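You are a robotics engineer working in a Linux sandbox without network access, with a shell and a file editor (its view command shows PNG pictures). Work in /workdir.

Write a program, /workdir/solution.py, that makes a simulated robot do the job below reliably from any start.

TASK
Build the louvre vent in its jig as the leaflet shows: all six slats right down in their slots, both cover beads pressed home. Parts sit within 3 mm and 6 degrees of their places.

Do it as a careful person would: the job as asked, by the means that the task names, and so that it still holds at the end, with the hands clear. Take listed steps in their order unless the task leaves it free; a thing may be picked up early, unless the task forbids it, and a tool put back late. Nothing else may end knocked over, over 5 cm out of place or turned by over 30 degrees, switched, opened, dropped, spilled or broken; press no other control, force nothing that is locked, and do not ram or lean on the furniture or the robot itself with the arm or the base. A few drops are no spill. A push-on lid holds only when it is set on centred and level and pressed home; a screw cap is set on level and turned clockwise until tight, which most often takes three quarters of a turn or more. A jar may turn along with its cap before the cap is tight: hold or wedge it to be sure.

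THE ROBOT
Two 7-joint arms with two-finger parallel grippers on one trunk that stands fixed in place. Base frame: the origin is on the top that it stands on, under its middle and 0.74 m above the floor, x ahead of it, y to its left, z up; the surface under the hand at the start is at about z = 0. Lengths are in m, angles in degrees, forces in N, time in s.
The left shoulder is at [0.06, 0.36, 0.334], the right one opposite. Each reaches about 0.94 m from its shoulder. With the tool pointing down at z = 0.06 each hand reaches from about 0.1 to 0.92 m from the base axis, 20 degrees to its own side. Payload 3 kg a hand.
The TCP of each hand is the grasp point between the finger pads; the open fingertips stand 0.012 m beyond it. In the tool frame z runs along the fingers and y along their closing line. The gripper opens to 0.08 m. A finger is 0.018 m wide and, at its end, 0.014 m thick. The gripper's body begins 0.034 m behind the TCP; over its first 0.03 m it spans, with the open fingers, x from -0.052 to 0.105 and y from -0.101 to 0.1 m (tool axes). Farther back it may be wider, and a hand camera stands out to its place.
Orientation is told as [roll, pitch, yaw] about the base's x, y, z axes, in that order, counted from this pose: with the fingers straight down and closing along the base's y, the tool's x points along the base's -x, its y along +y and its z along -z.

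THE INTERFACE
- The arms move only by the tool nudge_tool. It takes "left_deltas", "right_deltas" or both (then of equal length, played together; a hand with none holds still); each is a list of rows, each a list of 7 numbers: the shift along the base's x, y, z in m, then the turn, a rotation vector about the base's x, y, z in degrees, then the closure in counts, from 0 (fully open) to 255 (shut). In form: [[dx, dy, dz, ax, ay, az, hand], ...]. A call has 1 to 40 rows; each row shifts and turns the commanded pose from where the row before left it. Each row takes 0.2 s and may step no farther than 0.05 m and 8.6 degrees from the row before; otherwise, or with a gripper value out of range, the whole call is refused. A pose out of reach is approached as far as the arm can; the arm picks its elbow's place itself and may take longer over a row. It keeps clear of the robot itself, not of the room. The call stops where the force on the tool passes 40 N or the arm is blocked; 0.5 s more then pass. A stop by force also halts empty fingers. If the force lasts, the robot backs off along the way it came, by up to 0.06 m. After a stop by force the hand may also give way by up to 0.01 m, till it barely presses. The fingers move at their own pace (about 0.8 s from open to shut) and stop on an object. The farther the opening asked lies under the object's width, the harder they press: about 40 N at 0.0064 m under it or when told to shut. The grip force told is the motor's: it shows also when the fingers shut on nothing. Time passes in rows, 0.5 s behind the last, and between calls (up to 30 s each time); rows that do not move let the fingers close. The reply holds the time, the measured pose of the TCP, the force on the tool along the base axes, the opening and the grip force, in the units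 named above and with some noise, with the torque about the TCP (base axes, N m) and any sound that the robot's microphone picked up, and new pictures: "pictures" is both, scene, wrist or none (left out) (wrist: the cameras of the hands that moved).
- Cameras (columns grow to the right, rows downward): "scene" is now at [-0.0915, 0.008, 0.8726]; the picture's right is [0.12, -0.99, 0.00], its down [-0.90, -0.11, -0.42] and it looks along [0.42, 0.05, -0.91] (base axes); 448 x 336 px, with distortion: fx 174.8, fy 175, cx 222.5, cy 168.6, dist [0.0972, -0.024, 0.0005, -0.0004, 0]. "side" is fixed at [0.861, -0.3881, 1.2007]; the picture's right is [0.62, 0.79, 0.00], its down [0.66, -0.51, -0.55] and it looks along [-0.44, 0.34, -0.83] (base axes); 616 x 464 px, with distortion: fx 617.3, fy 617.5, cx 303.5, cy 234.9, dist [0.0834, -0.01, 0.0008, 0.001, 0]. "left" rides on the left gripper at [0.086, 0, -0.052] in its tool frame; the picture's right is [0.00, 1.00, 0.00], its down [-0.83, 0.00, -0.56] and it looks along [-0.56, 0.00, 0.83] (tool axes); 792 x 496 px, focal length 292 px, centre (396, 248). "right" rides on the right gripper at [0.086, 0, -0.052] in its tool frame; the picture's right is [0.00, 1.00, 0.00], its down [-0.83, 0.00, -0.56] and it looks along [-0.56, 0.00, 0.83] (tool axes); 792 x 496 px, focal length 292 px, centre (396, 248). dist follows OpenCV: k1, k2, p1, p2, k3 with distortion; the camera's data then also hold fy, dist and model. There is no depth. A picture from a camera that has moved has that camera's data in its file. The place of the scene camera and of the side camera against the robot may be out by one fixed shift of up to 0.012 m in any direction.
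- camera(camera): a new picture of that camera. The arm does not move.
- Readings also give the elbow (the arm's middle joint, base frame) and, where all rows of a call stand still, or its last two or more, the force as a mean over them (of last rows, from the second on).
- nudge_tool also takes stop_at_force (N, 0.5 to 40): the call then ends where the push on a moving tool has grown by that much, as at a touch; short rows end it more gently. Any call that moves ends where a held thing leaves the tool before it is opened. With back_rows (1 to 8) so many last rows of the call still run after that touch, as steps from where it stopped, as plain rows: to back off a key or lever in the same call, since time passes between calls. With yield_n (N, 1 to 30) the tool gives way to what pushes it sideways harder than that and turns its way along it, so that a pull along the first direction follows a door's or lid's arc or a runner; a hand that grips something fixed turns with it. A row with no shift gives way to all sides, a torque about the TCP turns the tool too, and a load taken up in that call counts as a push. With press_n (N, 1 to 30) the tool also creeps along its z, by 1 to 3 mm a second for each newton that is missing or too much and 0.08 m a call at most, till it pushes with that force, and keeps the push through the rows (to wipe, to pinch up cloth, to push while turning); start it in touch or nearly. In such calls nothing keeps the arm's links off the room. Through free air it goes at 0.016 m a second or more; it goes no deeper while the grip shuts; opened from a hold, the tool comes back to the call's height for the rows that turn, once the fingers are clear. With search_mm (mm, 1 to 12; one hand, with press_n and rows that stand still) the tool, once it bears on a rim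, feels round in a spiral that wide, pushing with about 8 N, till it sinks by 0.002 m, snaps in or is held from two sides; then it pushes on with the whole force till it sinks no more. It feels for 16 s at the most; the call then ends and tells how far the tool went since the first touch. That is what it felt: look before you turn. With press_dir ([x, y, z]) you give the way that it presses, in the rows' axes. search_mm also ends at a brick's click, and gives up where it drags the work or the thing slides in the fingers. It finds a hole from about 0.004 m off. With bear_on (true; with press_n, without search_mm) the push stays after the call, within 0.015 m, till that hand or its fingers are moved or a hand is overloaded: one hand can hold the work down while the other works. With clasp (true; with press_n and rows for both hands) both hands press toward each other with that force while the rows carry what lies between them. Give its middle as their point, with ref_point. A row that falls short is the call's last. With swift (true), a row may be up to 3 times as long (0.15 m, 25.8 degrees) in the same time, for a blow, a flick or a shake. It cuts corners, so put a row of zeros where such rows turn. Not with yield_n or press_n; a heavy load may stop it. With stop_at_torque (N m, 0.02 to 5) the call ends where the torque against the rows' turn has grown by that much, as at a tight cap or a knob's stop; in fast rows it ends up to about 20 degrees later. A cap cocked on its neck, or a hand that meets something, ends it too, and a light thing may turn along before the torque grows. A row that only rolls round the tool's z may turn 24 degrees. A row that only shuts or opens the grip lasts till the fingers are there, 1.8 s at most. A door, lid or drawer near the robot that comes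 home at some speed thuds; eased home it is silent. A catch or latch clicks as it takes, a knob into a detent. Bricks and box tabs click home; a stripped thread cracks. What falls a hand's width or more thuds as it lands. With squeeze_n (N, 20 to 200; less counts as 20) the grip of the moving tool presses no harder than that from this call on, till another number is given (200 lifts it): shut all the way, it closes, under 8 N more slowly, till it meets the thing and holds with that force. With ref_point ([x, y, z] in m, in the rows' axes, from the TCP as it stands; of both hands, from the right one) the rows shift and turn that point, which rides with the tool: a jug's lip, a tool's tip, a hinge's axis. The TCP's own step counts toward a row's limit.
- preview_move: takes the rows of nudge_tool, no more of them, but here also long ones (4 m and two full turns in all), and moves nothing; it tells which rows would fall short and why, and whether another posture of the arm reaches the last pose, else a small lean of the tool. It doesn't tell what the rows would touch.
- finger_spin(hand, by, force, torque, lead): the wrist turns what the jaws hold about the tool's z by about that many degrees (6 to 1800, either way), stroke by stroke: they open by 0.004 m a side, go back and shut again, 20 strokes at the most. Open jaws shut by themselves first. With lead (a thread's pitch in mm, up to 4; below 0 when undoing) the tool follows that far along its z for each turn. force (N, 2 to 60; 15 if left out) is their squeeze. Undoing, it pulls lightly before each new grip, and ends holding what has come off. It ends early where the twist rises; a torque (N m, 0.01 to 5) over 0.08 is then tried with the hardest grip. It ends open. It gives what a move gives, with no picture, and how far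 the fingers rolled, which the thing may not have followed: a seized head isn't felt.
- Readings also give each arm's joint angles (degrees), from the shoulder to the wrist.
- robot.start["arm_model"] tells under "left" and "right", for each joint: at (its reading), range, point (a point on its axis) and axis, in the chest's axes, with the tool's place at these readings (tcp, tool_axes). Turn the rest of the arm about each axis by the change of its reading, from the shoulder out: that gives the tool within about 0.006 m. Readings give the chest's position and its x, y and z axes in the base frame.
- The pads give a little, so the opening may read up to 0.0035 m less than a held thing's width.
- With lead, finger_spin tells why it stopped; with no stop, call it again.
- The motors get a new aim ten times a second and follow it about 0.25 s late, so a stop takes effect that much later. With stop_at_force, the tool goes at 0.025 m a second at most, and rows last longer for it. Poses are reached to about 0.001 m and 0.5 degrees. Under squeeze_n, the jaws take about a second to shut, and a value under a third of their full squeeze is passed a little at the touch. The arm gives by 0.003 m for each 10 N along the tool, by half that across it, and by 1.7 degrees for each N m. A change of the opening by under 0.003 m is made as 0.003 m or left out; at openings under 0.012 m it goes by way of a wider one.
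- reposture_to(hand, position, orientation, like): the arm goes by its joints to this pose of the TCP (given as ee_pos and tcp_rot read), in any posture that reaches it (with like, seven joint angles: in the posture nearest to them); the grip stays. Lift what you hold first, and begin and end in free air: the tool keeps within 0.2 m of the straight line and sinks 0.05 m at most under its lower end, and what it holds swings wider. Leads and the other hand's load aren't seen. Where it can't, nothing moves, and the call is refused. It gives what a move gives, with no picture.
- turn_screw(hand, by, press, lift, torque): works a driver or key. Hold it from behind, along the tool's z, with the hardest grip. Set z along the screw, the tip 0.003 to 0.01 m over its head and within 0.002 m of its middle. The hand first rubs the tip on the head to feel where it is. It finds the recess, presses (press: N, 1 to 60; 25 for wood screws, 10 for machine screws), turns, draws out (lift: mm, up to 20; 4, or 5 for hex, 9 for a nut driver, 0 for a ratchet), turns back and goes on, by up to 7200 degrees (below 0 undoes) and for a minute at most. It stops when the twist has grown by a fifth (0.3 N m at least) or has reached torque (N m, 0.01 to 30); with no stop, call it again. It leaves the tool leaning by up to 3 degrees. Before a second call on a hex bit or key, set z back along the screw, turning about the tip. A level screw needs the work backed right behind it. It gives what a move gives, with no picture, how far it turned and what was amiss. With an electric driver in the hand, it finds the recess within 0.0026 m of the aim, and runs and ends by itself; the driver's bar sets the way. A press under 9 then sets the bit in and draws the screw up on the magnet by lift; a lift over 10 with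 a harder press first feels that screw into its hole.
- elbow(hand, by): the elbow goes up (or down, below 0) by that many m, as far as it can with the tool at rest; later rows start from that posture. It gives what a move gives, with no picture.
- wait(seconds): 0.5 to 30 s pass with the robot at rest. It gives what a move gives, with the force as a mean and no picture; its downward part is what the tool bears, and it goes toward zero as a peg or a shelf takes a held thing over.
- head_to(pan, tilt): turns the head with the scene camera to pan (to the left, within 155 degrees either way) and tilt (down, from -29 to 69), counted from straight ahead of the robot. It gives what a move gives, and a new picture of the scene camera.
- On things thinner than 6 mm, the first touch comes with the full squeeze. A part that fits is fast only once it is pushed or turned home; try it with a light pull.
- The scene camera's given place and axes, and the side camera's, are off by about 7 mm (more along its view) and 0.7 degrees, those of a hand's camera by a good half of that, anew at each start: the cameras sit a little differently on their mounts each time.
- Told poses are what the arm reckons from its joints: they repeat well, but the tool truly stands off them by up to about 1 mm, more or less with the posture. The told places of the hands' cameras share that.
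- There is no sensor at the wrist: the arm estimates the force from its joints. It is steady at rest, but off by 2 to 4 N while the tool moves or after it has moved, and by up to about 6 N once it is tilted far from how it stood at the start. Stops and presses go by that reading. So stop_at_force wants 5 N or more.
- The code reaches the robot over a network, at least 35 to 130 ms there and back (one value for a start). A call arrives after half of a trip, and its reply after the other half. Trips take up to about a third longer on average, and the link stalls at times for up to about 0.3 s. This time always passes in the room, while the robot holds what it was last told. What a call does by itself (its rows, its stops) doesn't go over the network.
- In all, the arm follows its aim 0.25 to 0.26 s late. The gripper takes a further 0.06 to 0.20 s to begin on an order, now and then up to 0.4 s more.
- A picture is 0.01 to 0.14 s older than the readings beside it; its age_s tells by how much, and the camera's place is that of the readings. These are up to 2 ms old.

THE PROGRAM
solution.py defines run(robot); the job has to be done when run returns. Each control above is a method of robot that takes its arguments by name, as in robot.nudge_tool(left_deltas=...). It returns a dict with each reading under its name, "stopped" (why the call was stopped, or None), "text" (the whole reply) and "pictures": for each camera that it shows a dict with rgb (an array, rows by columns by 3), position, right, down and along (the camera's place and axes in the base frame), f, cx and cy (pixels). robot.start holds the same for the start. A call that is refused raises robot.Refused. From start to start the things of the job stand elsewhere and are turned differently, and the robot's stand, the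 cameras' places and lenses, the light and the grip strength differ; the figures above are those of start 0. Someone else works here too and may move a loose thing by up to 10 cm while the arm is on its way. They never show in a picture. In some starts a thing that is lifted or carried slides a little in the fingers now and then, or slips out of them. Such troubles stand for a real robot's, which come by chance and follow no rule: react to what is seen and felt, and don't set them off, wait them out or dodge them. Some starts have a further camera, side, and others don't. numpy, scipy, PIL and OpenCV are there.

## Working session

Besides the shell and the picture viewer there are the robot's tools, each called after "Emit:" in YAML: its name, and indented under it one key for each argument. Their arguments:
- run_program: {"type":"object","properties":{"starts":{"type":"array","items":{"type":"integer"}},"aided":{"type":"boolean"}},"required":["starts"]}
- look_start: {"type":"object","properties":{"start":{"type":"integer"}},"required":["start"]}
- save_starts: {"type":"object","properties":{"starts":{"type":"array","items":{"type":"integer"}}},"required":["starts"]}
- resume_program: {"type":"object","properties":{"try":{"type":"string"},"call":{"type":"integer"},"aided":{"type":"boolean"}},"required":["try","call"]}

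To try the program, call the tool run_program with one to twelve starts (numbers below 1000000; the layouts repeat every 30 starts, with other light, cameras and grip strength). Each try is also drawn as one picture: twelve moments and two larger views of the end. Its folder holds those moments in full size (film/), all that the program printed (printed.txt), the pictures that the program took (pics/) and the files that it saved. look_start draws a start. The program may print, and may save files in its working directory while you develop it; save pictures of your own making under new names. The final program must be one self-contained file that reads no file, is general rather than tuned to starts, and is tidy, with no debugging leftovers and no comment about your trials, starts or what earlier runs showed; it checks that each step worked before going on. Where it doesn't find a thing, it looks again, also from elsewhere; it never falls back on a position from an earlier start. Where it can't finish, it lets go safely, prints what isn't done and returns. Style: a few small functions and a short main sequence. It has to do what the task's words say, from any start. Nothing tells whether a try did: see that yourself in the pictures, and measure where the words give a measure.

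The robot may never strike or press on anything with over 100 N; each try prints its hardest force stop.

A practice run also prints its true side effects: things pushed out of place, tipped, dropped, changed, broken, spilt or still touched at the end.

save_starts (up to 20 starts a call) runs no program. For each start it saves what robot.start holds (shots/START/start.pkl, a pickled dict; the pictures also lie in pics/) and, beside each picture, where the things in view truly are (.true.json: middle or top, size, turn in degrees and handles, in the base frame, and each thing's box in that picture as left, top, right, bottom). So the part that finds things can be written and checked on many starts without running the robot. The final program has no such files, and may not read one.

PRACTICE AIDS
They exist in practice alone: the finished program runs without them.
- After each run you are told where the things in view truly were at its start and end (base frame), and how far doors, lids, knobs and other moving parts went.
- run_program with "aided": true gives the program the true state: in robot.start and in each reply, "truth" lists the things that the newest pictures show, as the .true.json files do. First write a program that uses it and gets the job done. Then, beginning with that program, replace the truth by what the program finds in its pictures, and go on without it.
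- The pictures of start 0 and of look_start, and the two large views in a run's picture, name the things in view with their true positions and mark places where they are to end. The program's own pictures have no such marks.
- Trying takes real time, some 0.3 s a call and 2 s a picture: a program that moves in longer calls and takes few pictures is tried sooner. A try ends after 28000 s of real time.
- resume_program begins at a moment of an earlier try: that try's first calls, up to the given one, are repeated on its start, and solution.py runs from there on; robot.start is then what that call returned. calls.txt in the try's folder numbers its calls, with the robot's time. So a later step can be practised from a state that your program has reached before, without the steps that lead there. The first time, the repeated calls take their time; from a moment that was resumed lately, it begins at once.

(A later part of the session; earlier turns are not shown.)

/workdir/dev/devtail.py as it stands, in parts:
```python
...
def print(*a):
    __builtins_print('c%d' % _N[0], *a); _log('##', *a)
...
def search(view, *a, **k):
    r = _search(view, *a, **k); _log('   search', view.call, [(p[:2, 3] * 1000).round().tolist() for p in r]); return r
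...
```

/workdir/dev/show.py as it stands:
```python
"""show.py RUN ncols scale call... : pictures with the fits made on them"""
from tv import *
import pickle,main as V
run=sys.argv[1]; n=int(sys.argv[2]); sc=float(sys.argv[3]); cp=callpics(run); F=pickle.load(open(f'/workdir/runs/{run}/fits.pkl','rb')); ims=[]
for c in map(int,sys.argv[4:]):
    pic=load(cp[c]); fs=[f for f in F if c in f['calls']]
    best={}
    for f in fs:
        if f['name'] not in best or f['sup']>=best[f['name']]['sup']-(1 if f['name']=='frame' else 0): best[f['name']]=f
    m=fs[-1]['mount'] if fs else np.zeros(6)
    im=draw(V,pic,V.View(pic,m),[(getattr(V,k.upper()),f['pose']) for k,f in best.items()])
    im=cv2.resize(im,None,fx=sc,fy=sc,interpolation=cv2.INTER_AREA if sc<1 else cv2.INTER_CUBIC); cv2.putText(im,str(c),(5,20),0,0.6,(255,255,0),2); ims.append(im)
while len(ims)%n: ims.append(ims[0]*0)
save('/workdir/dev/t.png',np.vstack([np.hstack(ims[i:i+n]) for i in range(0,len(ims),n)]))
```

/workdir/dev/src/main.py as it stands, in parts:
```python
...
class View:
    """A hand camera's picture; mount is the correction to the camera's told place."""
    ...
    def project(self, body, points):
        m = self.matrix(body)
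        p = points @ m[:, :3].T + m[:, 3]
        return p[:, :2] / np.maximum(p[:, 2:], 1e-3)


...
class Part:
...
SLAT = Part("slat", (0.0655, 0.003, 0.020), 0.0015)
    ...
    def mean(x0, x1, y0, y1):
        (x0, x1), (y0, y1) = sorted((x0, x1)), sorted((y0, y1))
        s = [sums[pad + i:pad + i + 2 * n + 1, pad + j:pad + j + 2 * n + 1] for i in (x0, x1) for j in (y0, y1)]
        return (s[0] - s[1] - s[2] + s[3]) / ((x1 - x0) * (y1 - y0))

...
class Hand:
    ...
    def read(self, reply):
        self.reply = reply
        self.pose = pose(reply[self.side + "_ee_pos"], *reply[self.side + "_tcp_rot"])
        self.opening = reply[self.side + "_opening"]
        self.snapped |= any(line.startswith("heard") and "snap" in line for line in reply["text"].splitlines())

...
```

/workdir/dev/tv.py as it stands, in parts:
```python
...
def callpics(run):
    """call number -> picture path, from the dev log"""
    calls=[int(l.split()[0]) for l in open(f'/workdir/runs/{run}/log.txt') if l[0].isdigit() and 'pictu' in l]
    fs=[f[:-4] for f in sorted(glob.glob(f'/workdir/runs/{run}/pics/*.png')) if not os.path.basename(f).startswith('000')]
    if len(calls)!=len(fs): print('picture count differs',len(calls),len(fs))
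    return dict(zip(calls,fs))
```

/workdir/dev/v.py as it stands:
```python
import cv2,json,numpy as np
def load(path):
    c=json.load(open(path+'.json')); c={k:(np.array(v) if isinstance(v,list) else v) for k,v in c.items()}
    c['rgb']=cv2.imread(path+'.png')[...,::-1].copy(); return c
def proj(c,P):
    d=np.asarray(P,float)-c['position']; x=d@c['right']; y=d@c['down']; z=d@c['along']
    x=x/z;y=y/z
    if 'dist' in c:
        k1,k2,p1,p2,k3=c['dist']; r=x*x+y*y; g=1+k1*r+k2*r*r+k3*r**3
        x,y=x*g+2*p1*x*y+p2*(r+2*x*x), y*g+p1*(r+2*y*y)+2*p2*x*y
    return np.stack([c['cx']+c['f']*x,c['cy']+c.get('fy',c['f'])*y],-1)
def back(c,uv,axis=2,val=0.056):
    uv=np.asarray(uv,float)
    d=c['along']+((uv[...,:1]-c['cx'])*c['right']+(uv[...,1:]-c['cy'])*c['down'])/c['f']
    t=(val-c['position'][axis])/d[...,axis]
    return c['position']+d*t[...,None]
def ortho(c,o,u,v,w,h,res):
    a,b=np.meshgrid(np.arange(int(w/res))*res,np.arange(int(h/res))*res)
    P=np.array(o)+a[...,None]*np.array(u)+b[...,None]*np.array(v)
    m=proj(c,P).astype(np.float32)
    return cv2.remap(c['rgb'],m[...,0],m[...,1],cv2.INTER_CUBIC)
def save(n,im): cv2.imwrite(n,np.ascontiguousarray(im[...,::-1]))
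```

Emit:
run_program:
  starts: [120,121,122,123,124,125,126,127,128,129,130,131]
  aided: true

```text
start 120: the program ran to its end; ended at 199 s after 118 calls; force stops 0; side effects: none; picture: runs/015_start120/film.png
truly, at the start (base frame, m): louvre slat middle [0.31, 0.265, 0.043], turned -90.0 degrees; louvre slat middle [0.31, 0.315, 0.043], turned -90.0 degrees; louvre slat middle [0.31, 0.365, 0.043], turned -90.0 degrees; louvre slat middle [0.31, -0.125, 0.043], turned -90.0 degrees; louvre slat middle [0.31, -0.175, 0.043], turned -90.0 degrees; louvre slat middle [0.31, -0.225, 0.043], turned -90.0 degrees; cover bead middle [0.31, -0.3, 0.033], turned 0.0 degrees; cover bead middle [0.31, 0.44, 0.033], turned 0.0 degrees; louvre vent leaflet middle [0.564, 0.061, 0.133], turned -88.0 degrees; blue buffing cloth middle [0.301, 0.605, 0.018], its own corners [[0.192, 0.576, 0.001], [0.3, 0.602, 0.001], [0.421, 0.672, 0.001], [0.324, 0.541, 0.001]], 26% lying open; louvre frame middle [0.31, 0.07, 0.038], turned -90.0 degrees; louvre vent kit board middle [0.31, 0.07, 0.018], turned -90.0 degrees
truly, at the end (base frame, m): louvre slat middle [0.31, 0.144, 0.039], turned -90.0 degrees; louvre slat middle [0.31, 0.115, 0.039], turned -90.0 degrees; louvre slat middle [0.315, 0.217, 0.032], turned -90.0 degrees; louvre slat middle [0.31, 0.086, 0.039], turned -90.0 degrees; louvre slat middle [0.31, 0.057, 0.039], turned -90.0 degrees; louvre slat middle [0.314, 0.017, 0.051], turned -88.0 degrees; cover bead middle [0.31, -0.3, 0.033], turned 0.0 degrees; cover bead middle [0.31, 0.44, 0.033], turned 0.0 degrees; louvre frame middle [0.31, 0.071, 0.038], turned -90.0 degrees; louvre vent kit board middle [0.31, 0.07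, 0.018], turned -90.0 degrees; louvre vent leaflet middle [0.564, 0.061, 0.133], turned -88.0 degrees; blue buffing cloth middle [0.301, 0.605, 0.018], its own corners [[0.192, 0.576, 0.001], [0.3, 0.602, 0.001], [0.421, 0.672, 0.001], [0.324, 0.541, 0.001]], 26% lying open
c35 EXP x 0.8 stop [ 0.7 -1.2  5.7  0.  -0.1 -0.2] [-1.5, -1.0, 0.7]  -0.3 -0.3
c53 EXP x -0.8 free [-0.6  0.6 -0.6 -0.2  0.1  0. ] [-1.5, -1.9, 1.6]  -0.3 -0.3
c60 one: the part slipped out of the fingers
c81 EXP x 1.4 stop [ 1.1 -1.1  6.7 -0.1  0.3 -0.2] [0.0, -1.8, 0.8]  -0.3 -0.3
c99 EXP x -1.4 free [-1.3  0.4 -0.1  0.1 -0.2 -0.1] [2.6, -0.3, 0.8]  -0.2 -0.2
c118 EXP x 2.0 stop [ 2.3 -2.1  9.8 -0.  -0.1  0. ] [-0.5, 2.2, 1.0]  None None

start 121: the program ran to its end; ended at 129 s after 72 calls; force stops 0; side effects: none; picture: runs/015_start121/film.png
truly, at the start (base frame, m): louvre slat middle [0.31, 0.215, 0.043], turned -90.0 degrees; louvre slat middle [0.31, 0.265, 0.043], turned -90.0 degrees; louvre slat middle [0.31, 0.315, 0.043], turned -90.0 degrees; louvre slat middle [0.31, -0.175, 0.043], turned -90.0 degrees; louvre slat middle [0.31, -0.225, 0.043], turned -90.0 degrees; louvre slat middle [0.31, -0.275, 0.043], turned -90.0 degrees; cover bead middle [0.31, -0.35, 0.033], turned 0.0 degrees; cover bead middle [0.31, 0.39, 0.033], turned 0.0 degrees; louvre vent leaflet middle [0.559, -0.038, 0.133], turned -90.0 degrees; louvre frame middle [0.31, 0.02, 0.038], turned -90.0 degrees; louvre vent kit board middle [0.31, 0.02, 0.018], turned -90.0 degrees
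truly, at the end (base frame, m): louvre slat middle [0.31, 0.094, 0.039], turned -90.0 degrees; louvre slat middle [0.31, 0.065, 0.039], turned -90.0 degrees; louvre slat middle [0.336, 0.005, 0.046], turned 0.0 degrees; louvre slat middle [0.31, -0.175, 0.043], turned -90.0 degrees; louvre slat middle [0.31, -0.225, 0.043], turned -90.0 degrees; louvre slat middle [0.31, -0.275, 0.043], turned -90.0 degrees; cover bead middle [0.31, -0.35, 0.033], turned 0.0 degrees; cover bead middle [0.31, 0.39, 0.033], turned 0.0 degrees; louvre frame middle [0.31, 0.021, 0.038], turned -90.0 degrees; louvre vent kit board middle [0.31, 0.02, 0.018], turned -90.0 degrees; louvre vent leaflet middle [0.559, -0.038, 0.133], turned -90.0 degrees
c35 EXP x -0.8 free [-0.6  1.  -0.5 -0.1  0.   0.1] [-3.0, -4.5, 1.1]  -0.2 -0.2
c53 EXP x 0.8 stop [-0.  -1.2  6.7  0.2 -0.1  0.2] [-4.8, -3.6, 2.6]  0.0 0.0
c72 EXP x -1.4 stop [-0.6 -1.5  7.5  0.2 -0.2  0.3] [-0.2, -2.2, 1.3]  None None

start 122: the program ran to its end; ended at 128 s after 75 calls; force stops 0; side effects: none; picture: runs/015_start122/film.png
truly, at the start (base frame, m): louvre slat middle [0.31, 0.215, 0.043], turned -90.0 degrees; louvre slat middle [0.31, 0.265, 0.043], turned -90.0 degrees; louvre slat middle [0.31, 0.315, 0.043], turned -90.0 degrees; louvre slat middle [0.31, -0.175, 0.043], turned -90.0 degrees; louvre slat middle [0.31, -0.225, 0.043], turned -90.0 degrees; louvre slat middle [0.31, -0.275, 0.043], turned -90.0 degrees; cover bead middle [0.31, -0.35, 0.033], turned 0.0 degrees; cover bead middle [0.31, 0.39, 0.033], turned 0.0 degrees; louvre vent leaflet middle [0.576, -0.082, 0.133], turned -90.0 degrees; louvre frame middle [0.31, 0.02, 0.038], turned -90.0 degrees; louvre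 vent kit board middle [0.31, 0.02, 0.018], turned -90.0 degrees
truly, at the end (base frame, m): louvre slat middle [0.31, 0.094, 0.039], turned -90.0 degrees; louvre slat middle [0.31, 0.065, 0.039], turned -90.0 degrees; louvre slat middle [0.333, 0.005, 0.046], turned 0.0 degrees; louvre slat middle [0.31, -0.175, 0.043], turned -90.0 degrees; louvre slat middle [0.31, -0.225, 0.043], turned -90.0 degrees; louvre slat middle [0.31, -0.275, 0.043], turned -90.0 degrees; cover bead middle [0.31, -0.35, 0.033], turned 0.0 degrees; cover bead middle [0.31, 0.39, 0.033], turned 0.0 degrees; louvre frame middle [0.31, 0.021, 0.038], turned -90.0 degrees; louvre vent kit board middle [0.31, 0.02, 0.018], turned -90.0 degrees; louvre vent leaflet middle [0.576, -0.082, 0.133], turned -90.0 degrees
c37 EXP x 0.8 stop [ 0.3 -2.3  7.   0.2  0.4 -0.2] [-1.5, -4.3, -3.4]  -0.2 -0.2
c55 EXP x -0.8 free [-0.9  0.2 -0.7  0.1 -0.2 -0.1] [0.0, -6.3, -5.0]  -0.2 -0.2
c75 EXP x 1.4 stop [ 1.8 -0.6  2.4  0.3  0.2  0.1] [-2.0, -4.7, -2.4]  None None

start 123: the program ran to its end; ended at 210 s after 120 calls; force stops 0; side effects: none; picture: runs/015_start123/film.png
truly, at the start (base frame, m): louvre slat middle [0.36, 0.265, 0.043], turned -90.0 degrees; louvre slat middle [0.36, 0.315, 0.043], turned -90.0 degrees; louvre slat middle [0.36, 0.365, 0.043], turned -90.0 degrees; louvre slat middle [0.36, -0.125, 0.043], turned -90.0 degrees; louvre slat middle [0.36, -0.175, 0.043], turned -90.0 degrees; louvre slat middle [0.36, -0.225, 0.043], turned -90.0 degrees; cover bead middle [0.36, -0.3, 0.033], turned 0.0 degrees; cover bead middle [0.36, 0.44, 0.033], turned 0.0 degrees; louvre vent leaflet middle [0.643, 0.039, 0.133], turned -91.0 degrees;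 louvre frame middle [0.36, 0.07, 0.038], turned -90.0 degrees; louvre vent kit board middle [0.36, 0.07, 0.018], turned -90.0 degrees
truly, at the end (base frame, m): louvre slat middle [0.36, 0.144, 0.039], turned -90.0 degrees; louvre slat middle [0.359, 0.115, 0.039], turned -90.0 degrees; louvre slat middle [0.36, 0.086, 0.039], turned -90.0 degrees; louvre slat middle [0.359, 0.057, 0.039], turned -90.0 degrees; louvre slat middle [0.359, 0.028, 0.039], turned -90.0 degrees; louvre slat middle [0.362, -0.012, 0.051], turned -88.0 degrees; cover bead middle [0.36, -0.3, 0.033], turned 0.0 degrees; cover bead middle [0.36, 0.44, 0.033], turned 0.0 degrees; louvre frame middle [0.36, 0.071, 0.038], turned -90.0 degrees; louvre vent kit board middle [0.36, 0.07, 0.018], turned -90.0 degrees; louvre vent leaflet middle [0.643, 0.039, 0.133], turned -91.0 degrees; blue buffing cloth middle [0.351, 0.605, 0.018], its own corners [[0.242, 0.576, 0.001], [0.35, 0.602, 0.001], [0.471, 0.672, 0.001], [0.374, 0.541, 0.001]], 26% lying open
c34 EXP x -0.8 stop [-0.9  0.1  0.1  0.2  0.  -0.1] [0.7, -3.8, -1.4]  -0.3 -0.3
c50 EXP x 0.8 free [ 1.3 -0.2  0.7 -0.1 -0.3 -0.2] [-0.8, -5.4, 0.7]  -0.1 -0.1
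c66 EXP x -1.4 free [-1.  -0.1  0.   0.1  0.1 -0.2] [-1.3, -4.9, -2.6]  -0.2 -0.2
c86 EXP x 1.4 stop [ 1.1 -1.7  6.8  0.3  0.   0.2] [0.1, -0.2, 1.4]  0.2 0.2
c103 EXP x -2.0 stop [-1.3 -0.1  3.3  0.  -0.1 -0.3] [1.3, -0.7, 1.5]  0.3 0.3
c120 EXP x 2.0 stop [ 1.9 -1.4  6.1  0.  -0.5 -0. ] [0.3, -0.2, 1.0]  None None

start 124: the program ran to its end; ended at 124 s after 71 calls; force stops 0; side effects: none; picture: runs/015_start124/film.png
truly, at the start (base frame, m): louvre slat middle [0.36, 0.215, 0.043], turned -90.0 degrees; louvre slat middle [0.36, 0.265, 0.043], turned -90.0 degrees; louvre slat middle [0.36, 0.315, 0.043], turned -90.0 degrees; louvre slat middle [0.36, -0.175, 0.043], turned -90.0 degrees; louvre slat middle [0.36, -0.225, 0.043], turned -90.0 degrees; louvre slat middle [0.36, -0.275, 0.043], turned -90.0 degrees; cover bead middle [0.36, -0.35, 0.033], turned 0.0 degrees; cover bead middle [0.36, 0.39, 0.033], turned 0.0 degrees; louvre vent leaflet middle [0.618, 0.072, 0.133], turned -88.0 degrees; louvre frame middle [0.36, 0.02, 0.038], turned -90.0 degrees; louvre vent kit board middle [0.36, 0.02, 0.018], turned -90.0 degrees
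truly, at the end (base frame, m): louvre slat middle [0.36, 0.095, 0.039], turned -90.0 degrees; louvre slat middle [0.361, 0.066, 0.039], turned -90.0 degrees; louvre slat middle [0.382, 0.005, 0.045], turned 0.0 degrees; louvre slat middle [0.36, -0.175, 0.043], turned -90.0 degrees; louvre slat middle [0.36, -0.225, 0.043], turned -90.0 degrees; louvre slat middle [0.36, -0.275, 0.043], turned -90.0 degrees; cover bead middle [0.36, -0.35, 0.033], turned 0.0 degrees; cover bead middle [0.36, 0.39, 0.033], turned 0.0 degrees; louvre frame middle [0.361, 0.021, 0.038], turned -90.0 degrees; louvre vent kit board middle [0.36, 0.02, 0.018], turned -90.0 degrees; louvre vent leaflet middle [0.618, 0.072, 0.133], turned -88.0 degrees
c36 EXP y 1.1 free [ 0.6  0.7  0.8 -0.2 -0.1 -0.1] [2.3, -4.1, -1.9]  -0.3 -0.3
c54 EXP y -1.1 free [-0.3 -0.5 -0.9 -0.   0.2  0.3] [3.3, -0.2, -0.3]  -0.3 -0.3
c71 EXP y 2.0 stop [ 0.   1.8  2.   0.1 -0.2 -0.2] [2.8, -0.3, -0.3]  None None

start 125: the program ran to its end; ended at 178 s after 108 calls; force stops 0; side effects: none; picture: runs/015_start125/film.png
truly, at the start (base frame, m): louvre slat middle [0.31, 0.215, 0.043], turned -90.0 degrees; louvre slat middle [0.31, 0.265, 0.043], turned -90.0 degrees; louvre slat middle [0.31, 0.315, 0.043], turned -90.0 degrees; louvre slat middle [0.31, -0.175, 0.043], turned -90.0 degrees; louvre slat middle [0.31, -0.225, 0.043], turned -90.0 degrees; louvre slat middle [0.31, -0.275, 0.043], turned -90.0 degrees; cover bead middle [0.31, -0.35, 0.033], turned 0.0 degrees; cover bead middle [0.31, 0.39, 0.033], turned 0.0 degrees; louvre vent leaflet middle [0.58, 0.081, 0.133], turned -89.0 degrees; louvre frame middle [0.31, 0.02, 0.038], turned -90.0 degrees; louvre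 vent kit board middle [0.31, 0.02, 0.018], turned -90.0 degrees
truly, at the end (base frame, m): louvre slat middle [0.31, 0.095, 0.039], turned -90.0 degrees; louvre slat middle [0.31, 0.066, 0.039], turned -90.0 degrees; louvre slat middle [0.31, 0.037, 0.039], turned -90.0 degrees; louvre slat middle [0.31, 0.008, 0.039], turned -90.0 degrees; louvre slat middle [0.31, -0.049, 0.065], turned -90.0 degrees; louvre slat middle [0.31, -0.275, 0.043], turned -90.0 degrees; cover bead middle [0.31, -0.35, 0.033], turned 0.0 degrees; cover bead middle [0.31, 0.39, 0.033], turned 0.0 degrees; louvre frame middle [0.31, 0.021, 0.038], turned -90.0 degrees; louvre vent kit board middle [0.31, 0.02, 0.018], turned -90.0 degrees; louvre vent leaflet middle [0.58, 0.081, 0.133], turned -89.0 degrees; blue buffing cloth middle [0.301, 0.555, 0.018], its own corners [[0.192, 0.526, 0.001], [0.3, 0.552, 0.001], [0.421, 0.622, 0.001], [0.324, 0.491, 0.001]], 26% lying open
c36 EXP y -1.1 free [-0.1 -0.5 -0.1  0.2  0.3  0. ] [0.1, -0.5, 1.3]  -0.2 -0.2
c52 EXP y 1.1 stop [ 0.1  0.7  2.2  0.3  0.1 -0. ] [0.0, -2.1, 0.4]  -0.2 -0.2
c70 EXP y -2.0 stop [ 0.5 -2.9  7.4 -0.1 -0.2 -0.1] [1.3, -1.2, 3.6]  -0.1 -0.1
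c89 EXP y 2.0 stop [-0.3  1.5  4.8  0.2 -0.1  0.1] [1.2, 0.0, -0.8]  -0.0 -0.0
c108 EXP y -2.8 stop [ 0.9 -4.6 10.2 -0.3 -0.1 -0.2] [0.3, 0.3, -0.4] regrip None None

start 126: the program ran to its end; ended at 98 s after 52 calls; force stops 0; side effects: none; picture: runs/015_start126/film.png
truly, at the start (base frame, m): louvre slat middle [0.36, 0.265, 0.043], turned -90.0 degrees; louvre slat middle [0.36, 0.315, 0.043], turned -90.0 degrees; louvre slat middle [0.36, 0.365, 0.043], turned -90.0 degrees; louvre slat middle [0.36, -0.125, 0.043], turned -90.0 degrees; louvre slat middle [0.36, -0.175, 0.043], turned -90.0 degrees; louvre slat middle [0.36, -0.225, 0.043], turned -90.0 degrees; cover bead middle [0.36, -0.3, 0.033], turned 0.0 degrees; cover bead middle [0.36, 0.44, 0.033], turned 0.0 degrees; louvre vent leaflet middle [0.621, 0.105, 0.133], turned -91.0 degrees; louvre frame middle [0.36, 0.07, 0.038], turned -90.0 degrees; louvre vent kit board middle [0.36, 0.07, 0.018], turned -90.0 degrees
truly, at the end (base frame, m): louvre slat middle [0.36, 0.145, 0.039], turned -90.0 degrees; louvre slat middle [0.362, 0.107, 0.053], turned -84.0 degrees; louvre slat middle [0.36, 0.365, 0.043], turned -90.0 degrees; louvre slat middle [0.36, -0.125, 0.043], turned -90.0 degrees; louvre slat middle [0.36, -0.175, 0.043], turned -90.0 degrees; louvre slat middle [0.36, -0.225, 0.043], turned -90.0 degrees; cover bead middle [0.36, -0.3, 0.033], turned 0.0 degrees; cover bead middle [0.36, 0.44, 0.033], turned 0.0 degrees; louvre frame middle [0.36, 0.071, 0.038], turned -90.0 degrees; louvre vent kit board middle [0.36, 0.07, 0.018], turned -90.0 degrees; louvre vent leaflet middle [0.621, 0.105, 0.133], turned -91.0 degrees; book rack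 kit board middle [0.61, 0.25, -0.177], turned -90.0 degrees
c35 EXP y 1.1 free [-0.1  0.7 -0.8  0.2 -0.   0. ] [2.6, -1.3, 0.2]  -0.3 -0.3
c52 EXP y -1.1 stop [ 0.3 -2.3  7.9  0.1 -0.   0.1] [2.1, 1.7, 1.4]  None None

start 127: the program ran to its end; ended at 152 s after 86 calls; force stops 0; side effects: none; picture: runs/015_start127/film.png
truly, at the start (base frame, m): louvre slat middle [0.31, 0.315, 0.043], turned -90.0 degrees; louvre slat middle [0.31, 0.365, 0.043], turned -90.0 degrees; louvre slat middle [0.31, 0.415, 0.043], turned -90.0 degrees; louvre slat middle [0.31, -0.075, 0.043], turned -90.0 degrees; louvre slat middle [0.31, -0.125, 0.043], turned -90.0 degrees; louvre slat middle [0.31, -0.175, 0.043], turned -90.0 degrees; cover bead middle [0.31, -0.25, 0.033], turned 0.0 degrees; cover bead middle [0.31, 0.49, 0.033], turned 0.0 degrees; louvre vent leaflet middle [0.596, 0.053, 0.133], turned -90.0 degrees; louvre frame middle [0.31, 0.12, 0.038], turned -90.0 degrees
truly, at the end (base frame, m): louvre slat middle [0.31, 0.194, 0.039], turned -90.0 degrees; louvre slat middle [0.31, 0.165, 0.039], turned -90.0 degrees; louvre slat middle [0.31, 0.136, 0.039], turned -90.0 degrees; louvre slat middle [0.33, 0.078, 0.045], turned 0.0 degrees; louvre slat middle [0.31, -0.125, 0.043], turned -90.0 degrees; louvre slat middle [0.31, -0.175, 0.043], turned -90.0 degrees; cover bead middle [0.31, -0.25, 0.033], turned 0.0 degrees; cover bead middle [0.31, 0.49, 0.033], turned 0.0 degrees; louvre frame middle [0.31, 0.121, 0.038], turned -90.0 degrees; louvre vent kit board middle [0.31, 0.12, 0.018], turned -90.0 degrees; louvre vent leaflet middle [0.596, 0.053, 0.133], turned -90.0 degrees; blue buffing cloth middle [0.301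, 0.655, 0.018], its own corners [[0.192, 0.626, 0.001], [0.3, 0.652, 0.001], [0.421, 0.722, 0.001], [0.324, 0.591, 0.001]], 26% lying open
c34 EXP y -1.1 free [-0.4 -0.4 -0.3 -0.  -0.1  0.1] [-0.9, -2.9, 0.0]  -0.3 -0.3
c50 EXP y 1.1 stop [0.1 0.7 2.2 0.1 0.1 0.2] [-1.7, -2.4, 0.5]  0.2 0.2
c66 EXP y -2.0 stop [ 0.4 -3.3  8.6 -0.   0.1  0.1] [-0.4, -2.3, -0.5]  0.1 0.1
c86 EXP y 2.0 free [ 0.7  2.8  1.8 -0.1 -0.5  0.2] [-1.0, -2.7, 4.3]  None None

start 128: the program ran to its end; ended at 207 s after 120 calls; force stops 0; side effects: none; picture: runs/015_start128/film.png
truly, at the start (base frame, m): louvre slat middle [0.31, 0.215, 0.043], turned -90.0 degrees; louvre slat middle [0.31, 0.265, 0.043], turned -90.0 degrees; louvre slat middle [0.31, 0.315, 0.043], turned -90.0 degrees; louvre slat middle [0.31, -0.175, 0.043], turned -90.0 degrees; louvre slat middle [0.31, -0.225, 0.043], turned -90.0 degrees; louvre slat middle [0.31, -0.275, 0.043], turned -90.0 degrees; cover bead middle [0.31, -0.35, 0.033], turned 0.0 degrees; cover bead middle [0.31, 0.39, 0.033], turned 0.0 degrees; louvre vent leaflet middle [0.583, -0.034, 0.133], turned -85.0 degrees
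truly, at the end (base frame, m): louvre slat middle [0.31, 0.094, 0.039], turned -90.0 degrees; louvre slat middle [0.311, 0.065, 0.039], turned -90.0 degrees; louvre slat middle [0.31, 0.036, 0.039], turned -90.0 degrees; louvre slat middle [0.31, 0.007, 0.039], turned -90.0 degrees; louvre slat middle [0.31, -0.022, 0.039], turned -90.0 degrees; louvre slat middle [0.31, -0.051, 0.039], turned -90.0 degrees; cover bead middle [0.31, -0.35, 0.033], turned 0.0 degrees; cover bead middle [0.31, 0.39, 0.033], turned 0.0 degrees; louvre frame middle [0.31, 0.021, 0.038], turned -90.0 degrees; louvre vent kit board middle [0.31, 0.02, 0.018], turned -90.0 degrees; louvre vent leaflet middle [0.583, -0.034, 0.133], turned -85.0 degrees; blue buffing cloth middle [0.301, 0.555, 0.018], its own corners [[0.192, 0.526, 0.001], [0.3, 0.552, 0.001], [0.421, 0.622, 0.001], [0.324, 0.491, 0.001]], 26% lying open
c34 EXP w 0.7 free [ 0.4  0.5 -0.1  0.1  0.2  0.6] [-2.5, -3.2, -0.2]  -0.2 -0.2
c52 EXP w -0.7 free [ 0.4  0.2  0.5 -0.   0.1 -0.6] [-0.1, -4.6, 2.8]  -0.2 -0.2
c68 EXP w 1.3 stop [ 0.4 -1.   3.9  0.   0.2  1.4] [-0.8, -1.7, 1.8]  0.0 0.0
c86 EXP w -1.3 stop [ 1.  -0.   2.   0.3  0.1 -1.2] [-2.4, -0.6, 1.8]  -0.3 -0.3
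c104 EXP w 1.8 stop [ 0.2 -0.2  2.9  0.1 -0.1  1.2] [-3.2, -2.5, 1.4]  -0.2 -0.2
c120 EXP w -1.8 stop [-0.1 -0.2  2.9 -0.1  0.  -1.6] [-2.0, -1.8, 2.5]  -0.2 -0.2

start 129: the program ran to its end; ended at 155 s after 87 calls; force stops 0; side effects: none; picture: runs/015_start129/film.png
truly, at the start (base frame, m): louvre slat middle [0.36, 0.265, 0.043], turned -90.0 degrees; louvre slat middle [0.36, 0.315, 0.043], turned -90.0 degrees; louvre slat middle [0.36, 0.365, 0.043], turned -90.0 degrees; louvre slat middle [0.36, -0.125, 0.043], turned -90.0 degrees; louvre slat middle [0.36, -0.175, 0.043], turned -90.0 degrees; louvre slat middle [0.36, -0.225, 0.043], turned -90.0 degrees; cover bead middle [0.36, -0.3, 0.033], turned 0.0 degrees; cover bead middle [0.36, 0.44, 0.033], turned 0.0 degrees; louvre vent leaflet middle [0.623, 0.024, 0.133], turned -91.0 degrees; louvre frame middle [0.36, 0.07, 0.038], turned -90.0 degrees; louvre vent kit board middle [0.36, 0.07, 0.018], turned -90.0 degrees
truly, at the end (base frame, m): louvre slat middle [0.36, 0.145, 0.039], turned -90.0 degrees; louvre slat middle [0.36, 0.116, 0.039], turned -90.0 degrees; louvre slat middle [0.36, 0.087, 0.039], turned -90.0 degrees; louvre slat middle [0.361, 0.032, 0.064], turned -90.0 degrees; louvre slat middle [0.36, -0.175, 0.043], turned -90.0 degrees; louvre slat middle [0.36, -0.225, 0.043], turned -90.0 degrees; cover bead middle [0.36, -0.3, 0.033], turned 0.0 degrees; cover bead middle [0.36, 0.44, 0.033], turned 0.0 degrees; louvre frame middle [0.36, 0.071, 0.038], turned -90.0 degrees; louvre vent kit board middle [0.36, 0.07, 0.018], turned -90.0 degrees; louvre vent leaflet middle [0.623, 0.024, 0.133], turned -91.0 degrees; blue buffing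 cloth middle [0.351, 0.605, 0.018], its own corners [[0.242, 0.576, 0.001], [0.35, 0.602, 0.001], [0.471, 0.672, 0.001], [0.374, 0.541, 0.001]], 26% lying open
c34 EXP w -0.7 stop [ 0.4 -1.   4.9  0.2 -0.  -0.9] [0.5, -1.7, 1.1]  -0.2 -0.2
c52 EXP w 0.7 stop [ 0.  -0.3  2.2 -0.4 -0.   0.6] [1.3, -0.6, -0.5]  0.1 0.1
c68 EXP w -1.3 stop [ 0.3 -0.2  3.   0.2  0.2 -0.9] [1.1, -0.9, -0.8]  0.2 0.2
c87 EXP w 1.3 stop [ 0.1 -1.3  8.6  0.1  0.2  1.3] [1.3, 0.1, 3.1]  None None

start 130: the program ran to its end; ended at 225 s after 130 calls; force stops 0; side effects: none; picture: runs/015_start130/film.png
truly, at the start (base frame, m): louvre slat middle [0.36, 0.215, 0.043], turned -90.0 degrees; louvre slat middle [0.36, 0.265, 0.043], turned -90.0 degrees; louvre slat middle [0.36, 0.315, 0.043], turned -90.0 degrees; louvre slat middle [0.36, -0.175, 0.043], turned -90.0 degrees; louvre slat middle [0.36, -0.225, 0.043], turned -90.0 degrees; louvre slat middle [0.36, -0.275, 0.043], turned -90.0 degrees; cover bead middle [0.36, -0.35, 0.033], turned 0.0 degrees; cover bead middle [0.36, 0.39, 0.033], turned 0.0 degrees; louvre vent leaflet middle [0.617, 0.058, 0.133], turned -93.0 degrees
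truly, at the end (base frame, m): louvre slat middle [0.36, 0.094, 0.039], turned -90.0 degrees; louvre slat middle [0.361, 0.065, 0.039], turned -90.0 degrees; louvre slat middle [0.36, 0.036, 0.039], turned -90.0 degrees; louvre slat middle [0.36, 0.007, 0.039], turned -90.0 degrees; louvre slat middle [0.36, -0.051, 0.039], turned -90.0 degrees; louvre slat middle [0.36, -0.022, 0.039], turned -90.0 degrees; cover bead middle [0.36, -0.35, 0.033], turned 0.0 degrees; cover bead middle [0.36, 0.39, 0.033], turned 0.0 degrees; louvre frame middle [0.36, 0.021, 0.038], turned -90.0 degrees; louvre vent kit board middle [0.36, 0.02, 0.018], turned -90.0 degrees; louvre vent leaflet middle [0.617, 0.058, 0.133], turned -93.0 degrees; blue buffing cloth middle [0.351, 0.555, 0.018], its own corners [[0.242, 0.526, 0.001], [0.35, 0.552, 0.001], [0.471, 0.622, 0.001], [0.374, 0.491, 0.001]], 26% lying open
c34 EXP p 1.2 free [ 0.3  0.2 -0.2 -0.   1.1 -0.1] [-2.3, -0.9, 0.5]  -0.2 -0.2
c50 EXP p -1.2 free [ 0.3 -0.3  0.1 -0.3 -0.9 -0.2] [-1.6, -1.2, 0.9]  -0.2 -0.2
c69 EXP p 2.1 free [-0.2 -0.6  2.   0.   1.7 -0.2] [-4.4, -0.7, 3.4]  -0.3 -0.3
c89 EXP p -2.1 stop [ 0.1 -0.1  3.3  0.2 -2.3  0.3] [2.8, -0.9, 0.9]  0.0 0.0
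c107 EXP p 3.0 stop [ 0.5 -1.   6.3 -0.2  2.8  0.2] [1.1, -1.2, 1.5]  0.0 0.0
c130 EXP p -3.0 stop [-0.1 -0.6  3.9 -0.2 -3.2 -0.1] [2.8, -1.9, 2.2]  0.2 0.2

start 131: the program ran to its end; ended at 70 s after 36 calls; force stops 0; side effects: none; picture: runs/015_start131/film.png
truly, at the start (base frame, m): louvre slat middle [0.36, 0.265, 0.043], turned -90.0 degrees; louvre slat middle [0.36, 0.315, 0.043], turned -90.0 degrees; louvre slat middle [0.36, 0.365, 0.043], turned -90.0 degrees; louvre slat middle [0.36, -0.125, 0.043], turned -90.0 degrees; louvre slat middle [0.36, -0.175, 0.043], turned -90.0 degrees; louvre slat middle [0.36, -0.225, 0.043], turned -90.0 degrees; cover bead middle [0.36, -0.3, 0.033], turned 0.0 degrees; cover bead middle [0.36, 0.44, 0.033], turned 0.0 degrees; louvre vent leaflet middle [0.636, 0.035, 0.133], turned -94.0 degrees; louvre frame middle [0.36, 0.07, 0.038], turned -90.0 degrees; louvre vent kit board middle [0.36, 0.07, 0.018], turned -90.0 degrees
truly, at the end (base frame, m): louvre slat middle [0.362, 0.132, 0.052], turned -88.0 degrees; louvre slat middle [0.36, 0.315, 0.043], turned -90.0 degrees; louvre slat middle [0.36, 0.365, 0.043], turned -90.0 degrees; louvre slat middle [0.36, -0.125, 0.043], turned -90.0 degrees; louvre slat middle [0.36, -0.175, 0.043], turned -90.0 degrees; louvre slat middle [0.36, -0.225, 0.043], turned -90.0 degrees; cover bead middle [0.36, -0.3, 0.033], turned 0.0 degrees; cover bead middle [0.36, 0.44, 0.033], turned 0.0 degrees; louvre frame middle [0.36, 0.07, 0.038], turned -90.0 degrees; louvre vent kit board middle [0.36, 0.07, 0.018], turned -90.0 degrees; louvre vent leaflet middle [0.636, 0.035, 0.133], turned -94.0 degrees
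c36 EXP p -1.2 stop [ 0.3 -1.3  5.4  0.1 -1.3  0.1] [1.9, -1.6, 1.2]  None None
```

```bash
cd /workdir/dev; python3 - <<'EOF'
import re,glob,numpy as np
np.set_printoptions(suppress=True,precision=2,linewidth=200)
H=[];R=[];Fr=[];M=[]
for f in sorted(glob.glob('/workdir/runs/015_start*/log.txt')):
    L=open(f).read().split('\n')
    for i,l in enumerate(L):
        m=re.search(r'fit slat \[\d+\] sup (\S+) moved \[(.*?)\] at \[(.*?)\] \[(.*?)\] ERR \[(.*?)\]',l)
        if not m: continue
        mv,at,rot,err=[np.array(m.group(k).split(),float) for k in (2,3,4,5)]
        if at[2]>70:
            fe=np.array(re.search(r'ERR \[(.*?)\]',L[i-1]).group(1).split(),float)
            H.append(np.r_[err,fe,mv])
        else: R.append(err)
H=np.array(H);R=np.array(R)
print('held err',H[:,:3].mean(0),H[:,:3].std(0),'frame err',H[:,3:6].mean(0),H[:,3:6].std(0))
print('rel',(H[:,:3]-H[:,3:6]).mean(0),(H[:,:3]-H[:,3:6]).std(0))
print('moved',H[:,6:].mean(0),H[:,6:].std(0)); print('rack',R.mean(0),R.std(0),len(H))
EOF
cat > zoom.py <<'EOF'
from tv import *
import pickle,main as V
ims=[]
for run in sys.argv[1:]:
    cp=callpics(run); F=pickle.load(open(f'/workdir/runs/{run}/fits.pkl','rb'))
    f=[f for f in F if f['name']=='slat' and f['pose'][2,3]>0.08][0]
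    pic=load(cp[f['calls'][0]]); v=V.View(pic,f['mount']); S=10
    c=v.project(f['pose'],np.array([[-0.0655,0,0.02]]))[0].round().astype(int); x0,y0=c[0]-20,c[1]-14
    im=cv2.resize(pic['rgb'][y0:y0+40,x0:x0+40],None,fx=S,fy=S,interpolation=cv2.INTER_CUBIC); raw=im.copy()
    for q in v.project(f['pose'],V.SLAT.corners): cv2.circle(im,tuple(((q-(x0,y0)+.5)*S).round().astype(int)),3,(0,255,0),-1)
    ims.append(np.vstack([raw,im]))
save('t.png',np.hstack(ims))
EOF
python3 zoom.py 015_start120 015_start121 015_start126 015_start131
```

```text
held err [-2.39 -0.09  0.19] [7.69 1.03 1.38] frame err [ 0.19 -0.21  0.03] [0.66 0.72 0.48]
rel [-2.57  0.12  0.16] [7.58 0.79 1.23]
moved [-0.17  0.1   0.05  0.02 -0.   -0.07] [0.41 0.58 0.09 0.12 0.03 0.18]
rack [-1.42  0.03  0.15] [8.24 0.65 0.5 ] 48
```

View /workdir/dev/t.png

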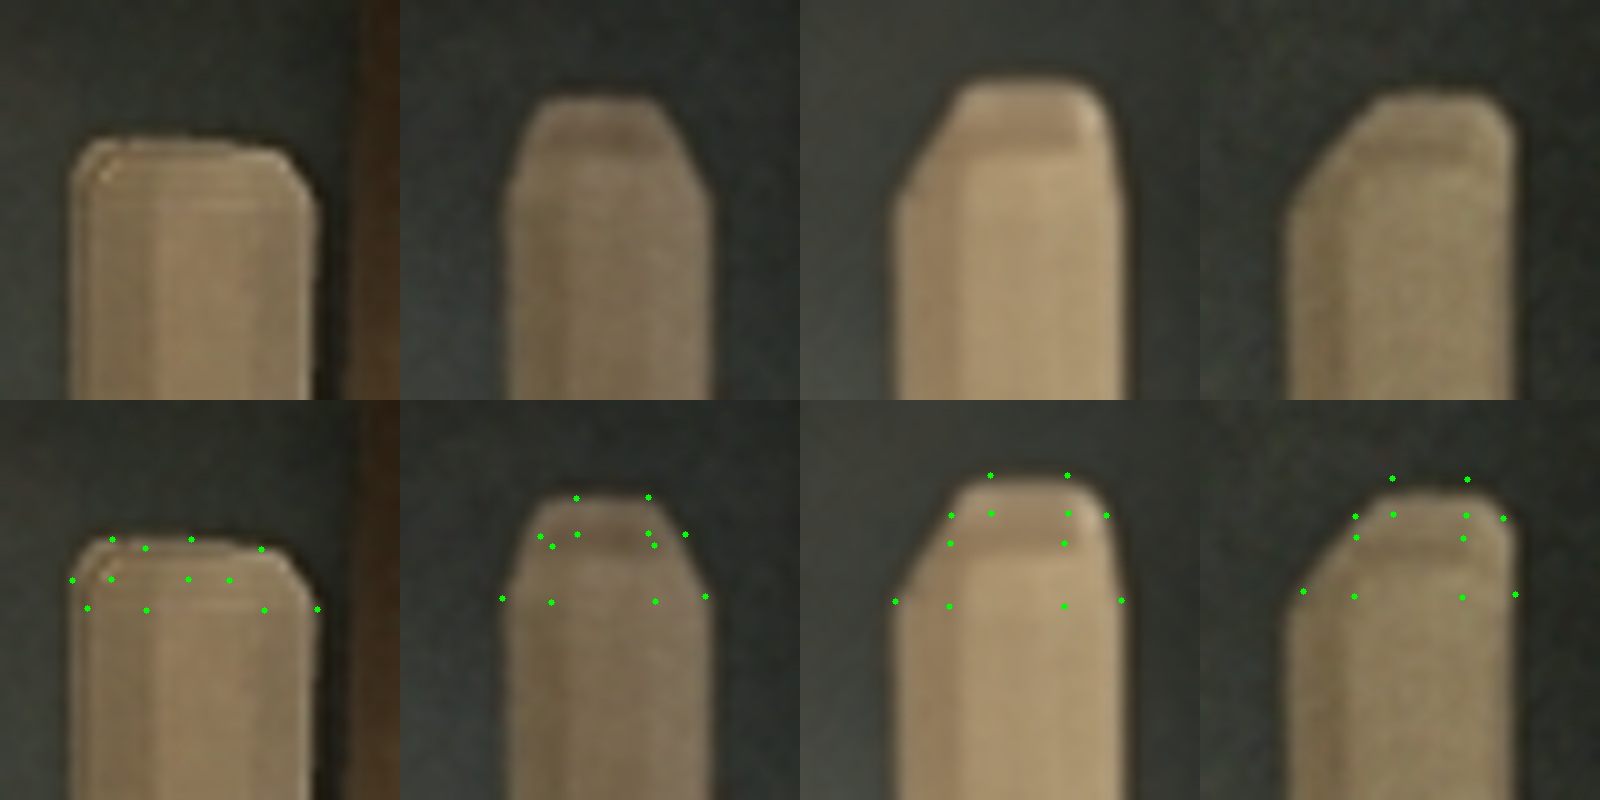

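```bash
cd /workdir/dev; python3 - <<'EOF'
import re,glob,numpy as np
np.set_printoptions(suppress=True,precision=2,linewidth=200)
A=[]
for f in sorted(glob.glob('/workdir/runs/015_start*/log.txt')):
    L=open(f).read().split('\n'); out=[]
    for i,l in enumerate(L):
        m=re.search(r'fit slat \[\d+\] sup (\S+) moved \[(.*?)\] at \[(.*?)\] \[(.*?)\] ERR \[(.*?)\]',l)
        if not m: continue
        mv,at,rot,err=[np.array(m.group(k).split(),float) for k in (2,3,4,5)]
        if at[2]>70:
            fe=np.array(re.search(r'ERR \[(.*?)\]',L[i-1]).group(1).split(),float)
            out.append('%.1f/%.1f/%.1f/%.1f'%(rack[0],err[0],fe[0],mv[0]))
            if abs(err[0])<3 and abs(rack[0])<3: A.append(np.r_[rack,err,fe,mv])
        else: rack=err
    print(f[-16:-8],'rack/held/frame/moved',' '.join(out))
A=np.array(A); print(len(A)); print(A.mean(0)); print(A.std(0)); print('held-frame',(A[:,3:6]-A[:,6:9]).mean(0),(A[:,3:6]-A[:,6:9]).std(0))
EOF
grep -h "mount" /workdir/runs/015_start1{20,21,26,31}/log.txt | grep -E "\[[0-9]+, [0-9]+, [0-9]+, [0-9]+, [0-9]+\]" | sed 's/.*ERR/ERR/'; grep -E "fit slat" /workdir/runs/015_start120/log.txt | cut -c1-200 | head -12
```

```text
start120 rack/held/frame/moved 1.1/0.9/1.1/0.1 1.1/0.5/1.2/-0.8 1.1/1.0/1.5/0.3 -1.1/-1.6/-1.1/-0.4 -1.1/-1.4/-1.4/-0.3
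start121 rack/held/frame/moved 0.2/0.0/-0.1/0.0 -0.1/-0.8/-0.6/-0.8 -33.4/-34.6/-0.3/0.0
start122 rack/held/frame/moved 0.6/-0.2/0.3/-0.3 0.7/-0.0/0.4/-0.3 -24.9/-25.0/0.1/-0.0
start123 rack/held/frame/moved 0.2/0.6/0.8/-0.1 0.5/1.0/0.6/0.0 0.6/0.4/0.4/0.5 0.7/0.5/0.5/-1.1 0.4/-0.3/0.5/-0.1 0.5/0.0/-0.1/-0.1
start124 rack/held/frame/moved -0.9/-1.2/0.1/0.2 -0.9/-1.4/-0.9/0.4 -26.8/-27.0/-1.0/0.0
start125 rack/held/frame/moved -0.3/-0.5/-0.3/-0.9 -0.4/-0.9/-0.3/-0.2 -0.2/-0.6/-0.1/0.1 -0.2/-1.0/-0.1/-0.5 0.0/-0.2/0.3/-0.6
start126 rack/held/frame/moved 0.4/0.5/0.5/-1.1 0.2/-0.2/0.7/0.0
start127 rack/held/frame/moved -0.3/-0.6/-0.2/-0.4 -0.4/-0.8/-0.1/-0.4 -0.2/-0.4/-0.2/-0.8 -23.4/-23.1/1.0/-0.0
start128 rack/held/frame/moved 0.0/-0.7/-0.8/0.0 0.0/-0.3/-0.5/0.2 -0.1/-0.9/-0.3/-0.2 0.5/0.1/0.6/-0.3 0.4/0.7/0.6/0.2 0.6/0.8/0.7/0.6
start129 rack/held/frame/moved 0.7/0.6/0.3/-0.4 0.5/-0.3/0.3/-0.4 0.7/0.5/0.8/-0.3 0.5/0.9/0.8/-0.1
start130 rack/held/frame/moved -0.2/-0.8/-0.4/0.0 -0.1/-0.5/-0.1/0.2 0.1/0.1/-0.1/-0.1 0.8/1.1/0.9/0.3 0.7/0.6/1.2/0.1 0.6/0.6/1.4/0.3
start131 rack/held/frame/moved -0.1/-0.6/0.3/-1.1
44
[ 0.18 -0.03  0.18 -0.11 -0.11  0.18  0.21 -0.22  0.03 -0.19  0.07  0.05  0.02 -0.01 -0.07]
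[0.55 0.67 0.51 0.73 1.06 1.44 0.65 0.73 0.49 0.42 0.59 0.09 0.13 0.04 0.18]
held-frame [-0.32  0.1   0.14] [0.39 0.82 1.28]
ERR [-1.2 -0.4  0.9] true yaw -90.0 tilt 0 mount [ 2.27 -0.13  3.    0.15 -0.31  0.24]
ERR [ 1.2 -0.5  0.6] true yaw -90.0 tilt 0 mount [-4.46  0.36  1.39  0.28  0.2  -0.13]
ERR [ 0.2 -0.8 -0.4] true yaw -90.0 tilt 0 mount [ 2.95  3.86  3.25 -0.29 -0.33 -0.33]
ERR [-0.1  0.4 -0.3] true yaw -90.0 tilt 0 mount [  1.09   0.04 -10.37   0.52  -0.12   0.17]
ERR [-0.1 -0.3  0.1] true yaw -90.0 tilt 0 mount [ 3.5  -4.27 -2.22  0.15  0.01 -0.17]
ERR [ 0.6  0.6 -0. ] true yaw -90.0 tilt 0 mount [ 2.32 -5.03 -0.54  0.01  0.04  0.16]
ERR [-0.5  0.9 -0.7] true yaw -90.0 tilt 0 mount [ 1.94  4.7  -0.39 -0.15 -0.05 -0.1 ]
ERR [ 0.4 -0.1  1. ] true yaw -90.0 tilt 0 mount [ 2.27 -2.88 -5.75  0.    0.08 -0.15]
   fit slat [20] sup 1.00 moved [-0.09  1.18  0.06 -0.12  0.   -0.01] at [311.1 264.7  43.6] [-0.1  0.  -0. ] ERR [ 1.1 -0.3  0.6] true yaw -90.0 tilt 0 
   fit slat [25] sup 1.00 moved [ 0.06  0.08 -0.06  0.09 -0.01 -0.01] at [325.9 108.9  90.3] [31.4 -0.1  0.2] ERR [ 0.9 -0.1 -0.7] true yaw -90.0 tilt 31 
   fit slat [37] sup 1.00 moved [-0.54  1.08 -0.08  0.04 -0.    0.06] at [311.1 314.8  43.6] [ 0. -0.  0.] ERR [ 1.1 -0.2  0.6] true yaw -90.0 tilt 0 
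   fit slat [42] sup 0.92 moved [-0.79  0.26 -0.15  0.22 -0.01  0.24] at [324.5  81.6  91.8] [31.2 -0.4  0.1] ERR [ 0.5 -0.4 -0.2] true yaw -90.0 tilt 32 
   fit slat [55] sup 1.00 moved [-0.5   0.65 -0.02  0.02 -0.   -0.  ] at [310.8 364.9  43.6] [ 0. -0. -0.] ERR [ 0.8 -0.1  0.6] true yaw -90.0 tilt 0 
   fit slat [65] sup 0.98 moved [ 0.1   0.39 -0.09 -0.02 -0.    1.04] at [ 311.1 -125.4   43.5] [-0. -0.  0.] ERR [ 1.1 -0.4  0.5] true yaw -90.0 tilt 0 
   fit slat [72] sup 1.00 moved [ 0.34  0.12 -0.12  0.17 -0.05  0.11] at [325.   51.1  91.6] [31.3 -0.3 -0.1] ERR [ 1.   0.1 -0.4] true yaw -90.0 tilt 31 
   fit slat [85] sup 0.99 moved [ 0.1  -0.74  0.15  0.    0.   -0.06] at [ 308.9 -175.2   44. ] [ 0.   0.  -0.1] ERR [-1.1 -0.2  1. ] true yaw -90.0 tilt 0 
   fit slat [90] sup 1.00 moved [-0.41 -0.51  0.15  0.14 -0.01 -0.14] at [322.4  21.   90.8] [31.2  0.2  0. ] ERR [-1.6 -1.   0.8] true yaw -90.0 tilt 32 
   fit slat [101] sup 0.92 moved [ 0.79  0.29 -0.2  -0.    0.    0.08] at [ 308.9 -225.2   43.9] [-0.  0. -0.] ERR [-1.1 -0.2  0.9] true yaw -90.0 tilt 0 
   fit slat [107] sup 1.00 moved [-0.33 -0.45 -0.16 -0.02 -0.03  0.08] at [322.6  -6.3  91.6] [30.9 -0.2 -0.2] ERR [-1.4 -1.3  2.6] true yaw -90.0 tilt 31 
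```

```bash
cd /workdir/dev; for s in 121 122 124 127; do grep -B5 -E "fit slat .*ERR \[-[23][0-9]\.[0-9] .*tilt 0" /workdir/runs/015_start$s/log.txt | grep -E "search|fit slat" | cut -c1-190; done; grep -E "search" /workdir/runs/015_start121/log.txt | tail -3; python3 show.py 015_start121 2 0.9 54 55
```

```text
   search 54 [[310.0, 314.0], [284.0, 313.0]]
   search 55 [[277.0, 315.0]]
   fit slat [55] sup 0.73 moved [ 0.01  0.17  0.18 -0.   -0.01 -2.83] at [276.6 315.6  42.9] [-0.  -0.  -0.1] ERR [-33.4   0.6  -0.1] true yaw -90.0 tilt 0 
   search 56 [[311.0, 313.0], [286.0, 312.0]]
   search 57 [[285.0, 316.0]]
   fit slat [57] sup 0.74 moved [ 0.31 -0.92  0.    0.04 -0.01  5.78] at [285.1 314.6  43.3] [ 0.  -0.  -0.2] ERR [-24.9  -0.4   0.3] true yaw -90.0 tilt 0 
   search 55 [[360.0, 314.0], [334.0, 313.0]]
   search 56 [[333.0, 316.0]]
   fit slat [56] sup 0.77 moved [ 0.12 -1.11  0.08  0.01 -0.    5.94] at [333.2 315.3  43.2] [ 0.  -0.   0.2] ERR [-26.8   0.3   0.2] true yaw -90.0 tilt 0 
   search 69 [[310.0, -125.0], [310.0, -173.0], [312.0, -77.0], [286.0, -76.0]]
   search 70 [[287.0, -75.0]]
   fit slat [70] sup 0.80 moved [-0.01  0.18  0.18 -0.   -0.    2.91] at [286.6 -74.6  43.2] [-0. -0.  0.] ERR [-23.4   0.4   0.2] true yaw -90.0 tilt 0 
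   search 37 [[310.0, 265.0]]
   search 54 [[310.0, 314.0], [284.0, 313.0]]
   search 55 [[277.0, 315.0]]
```

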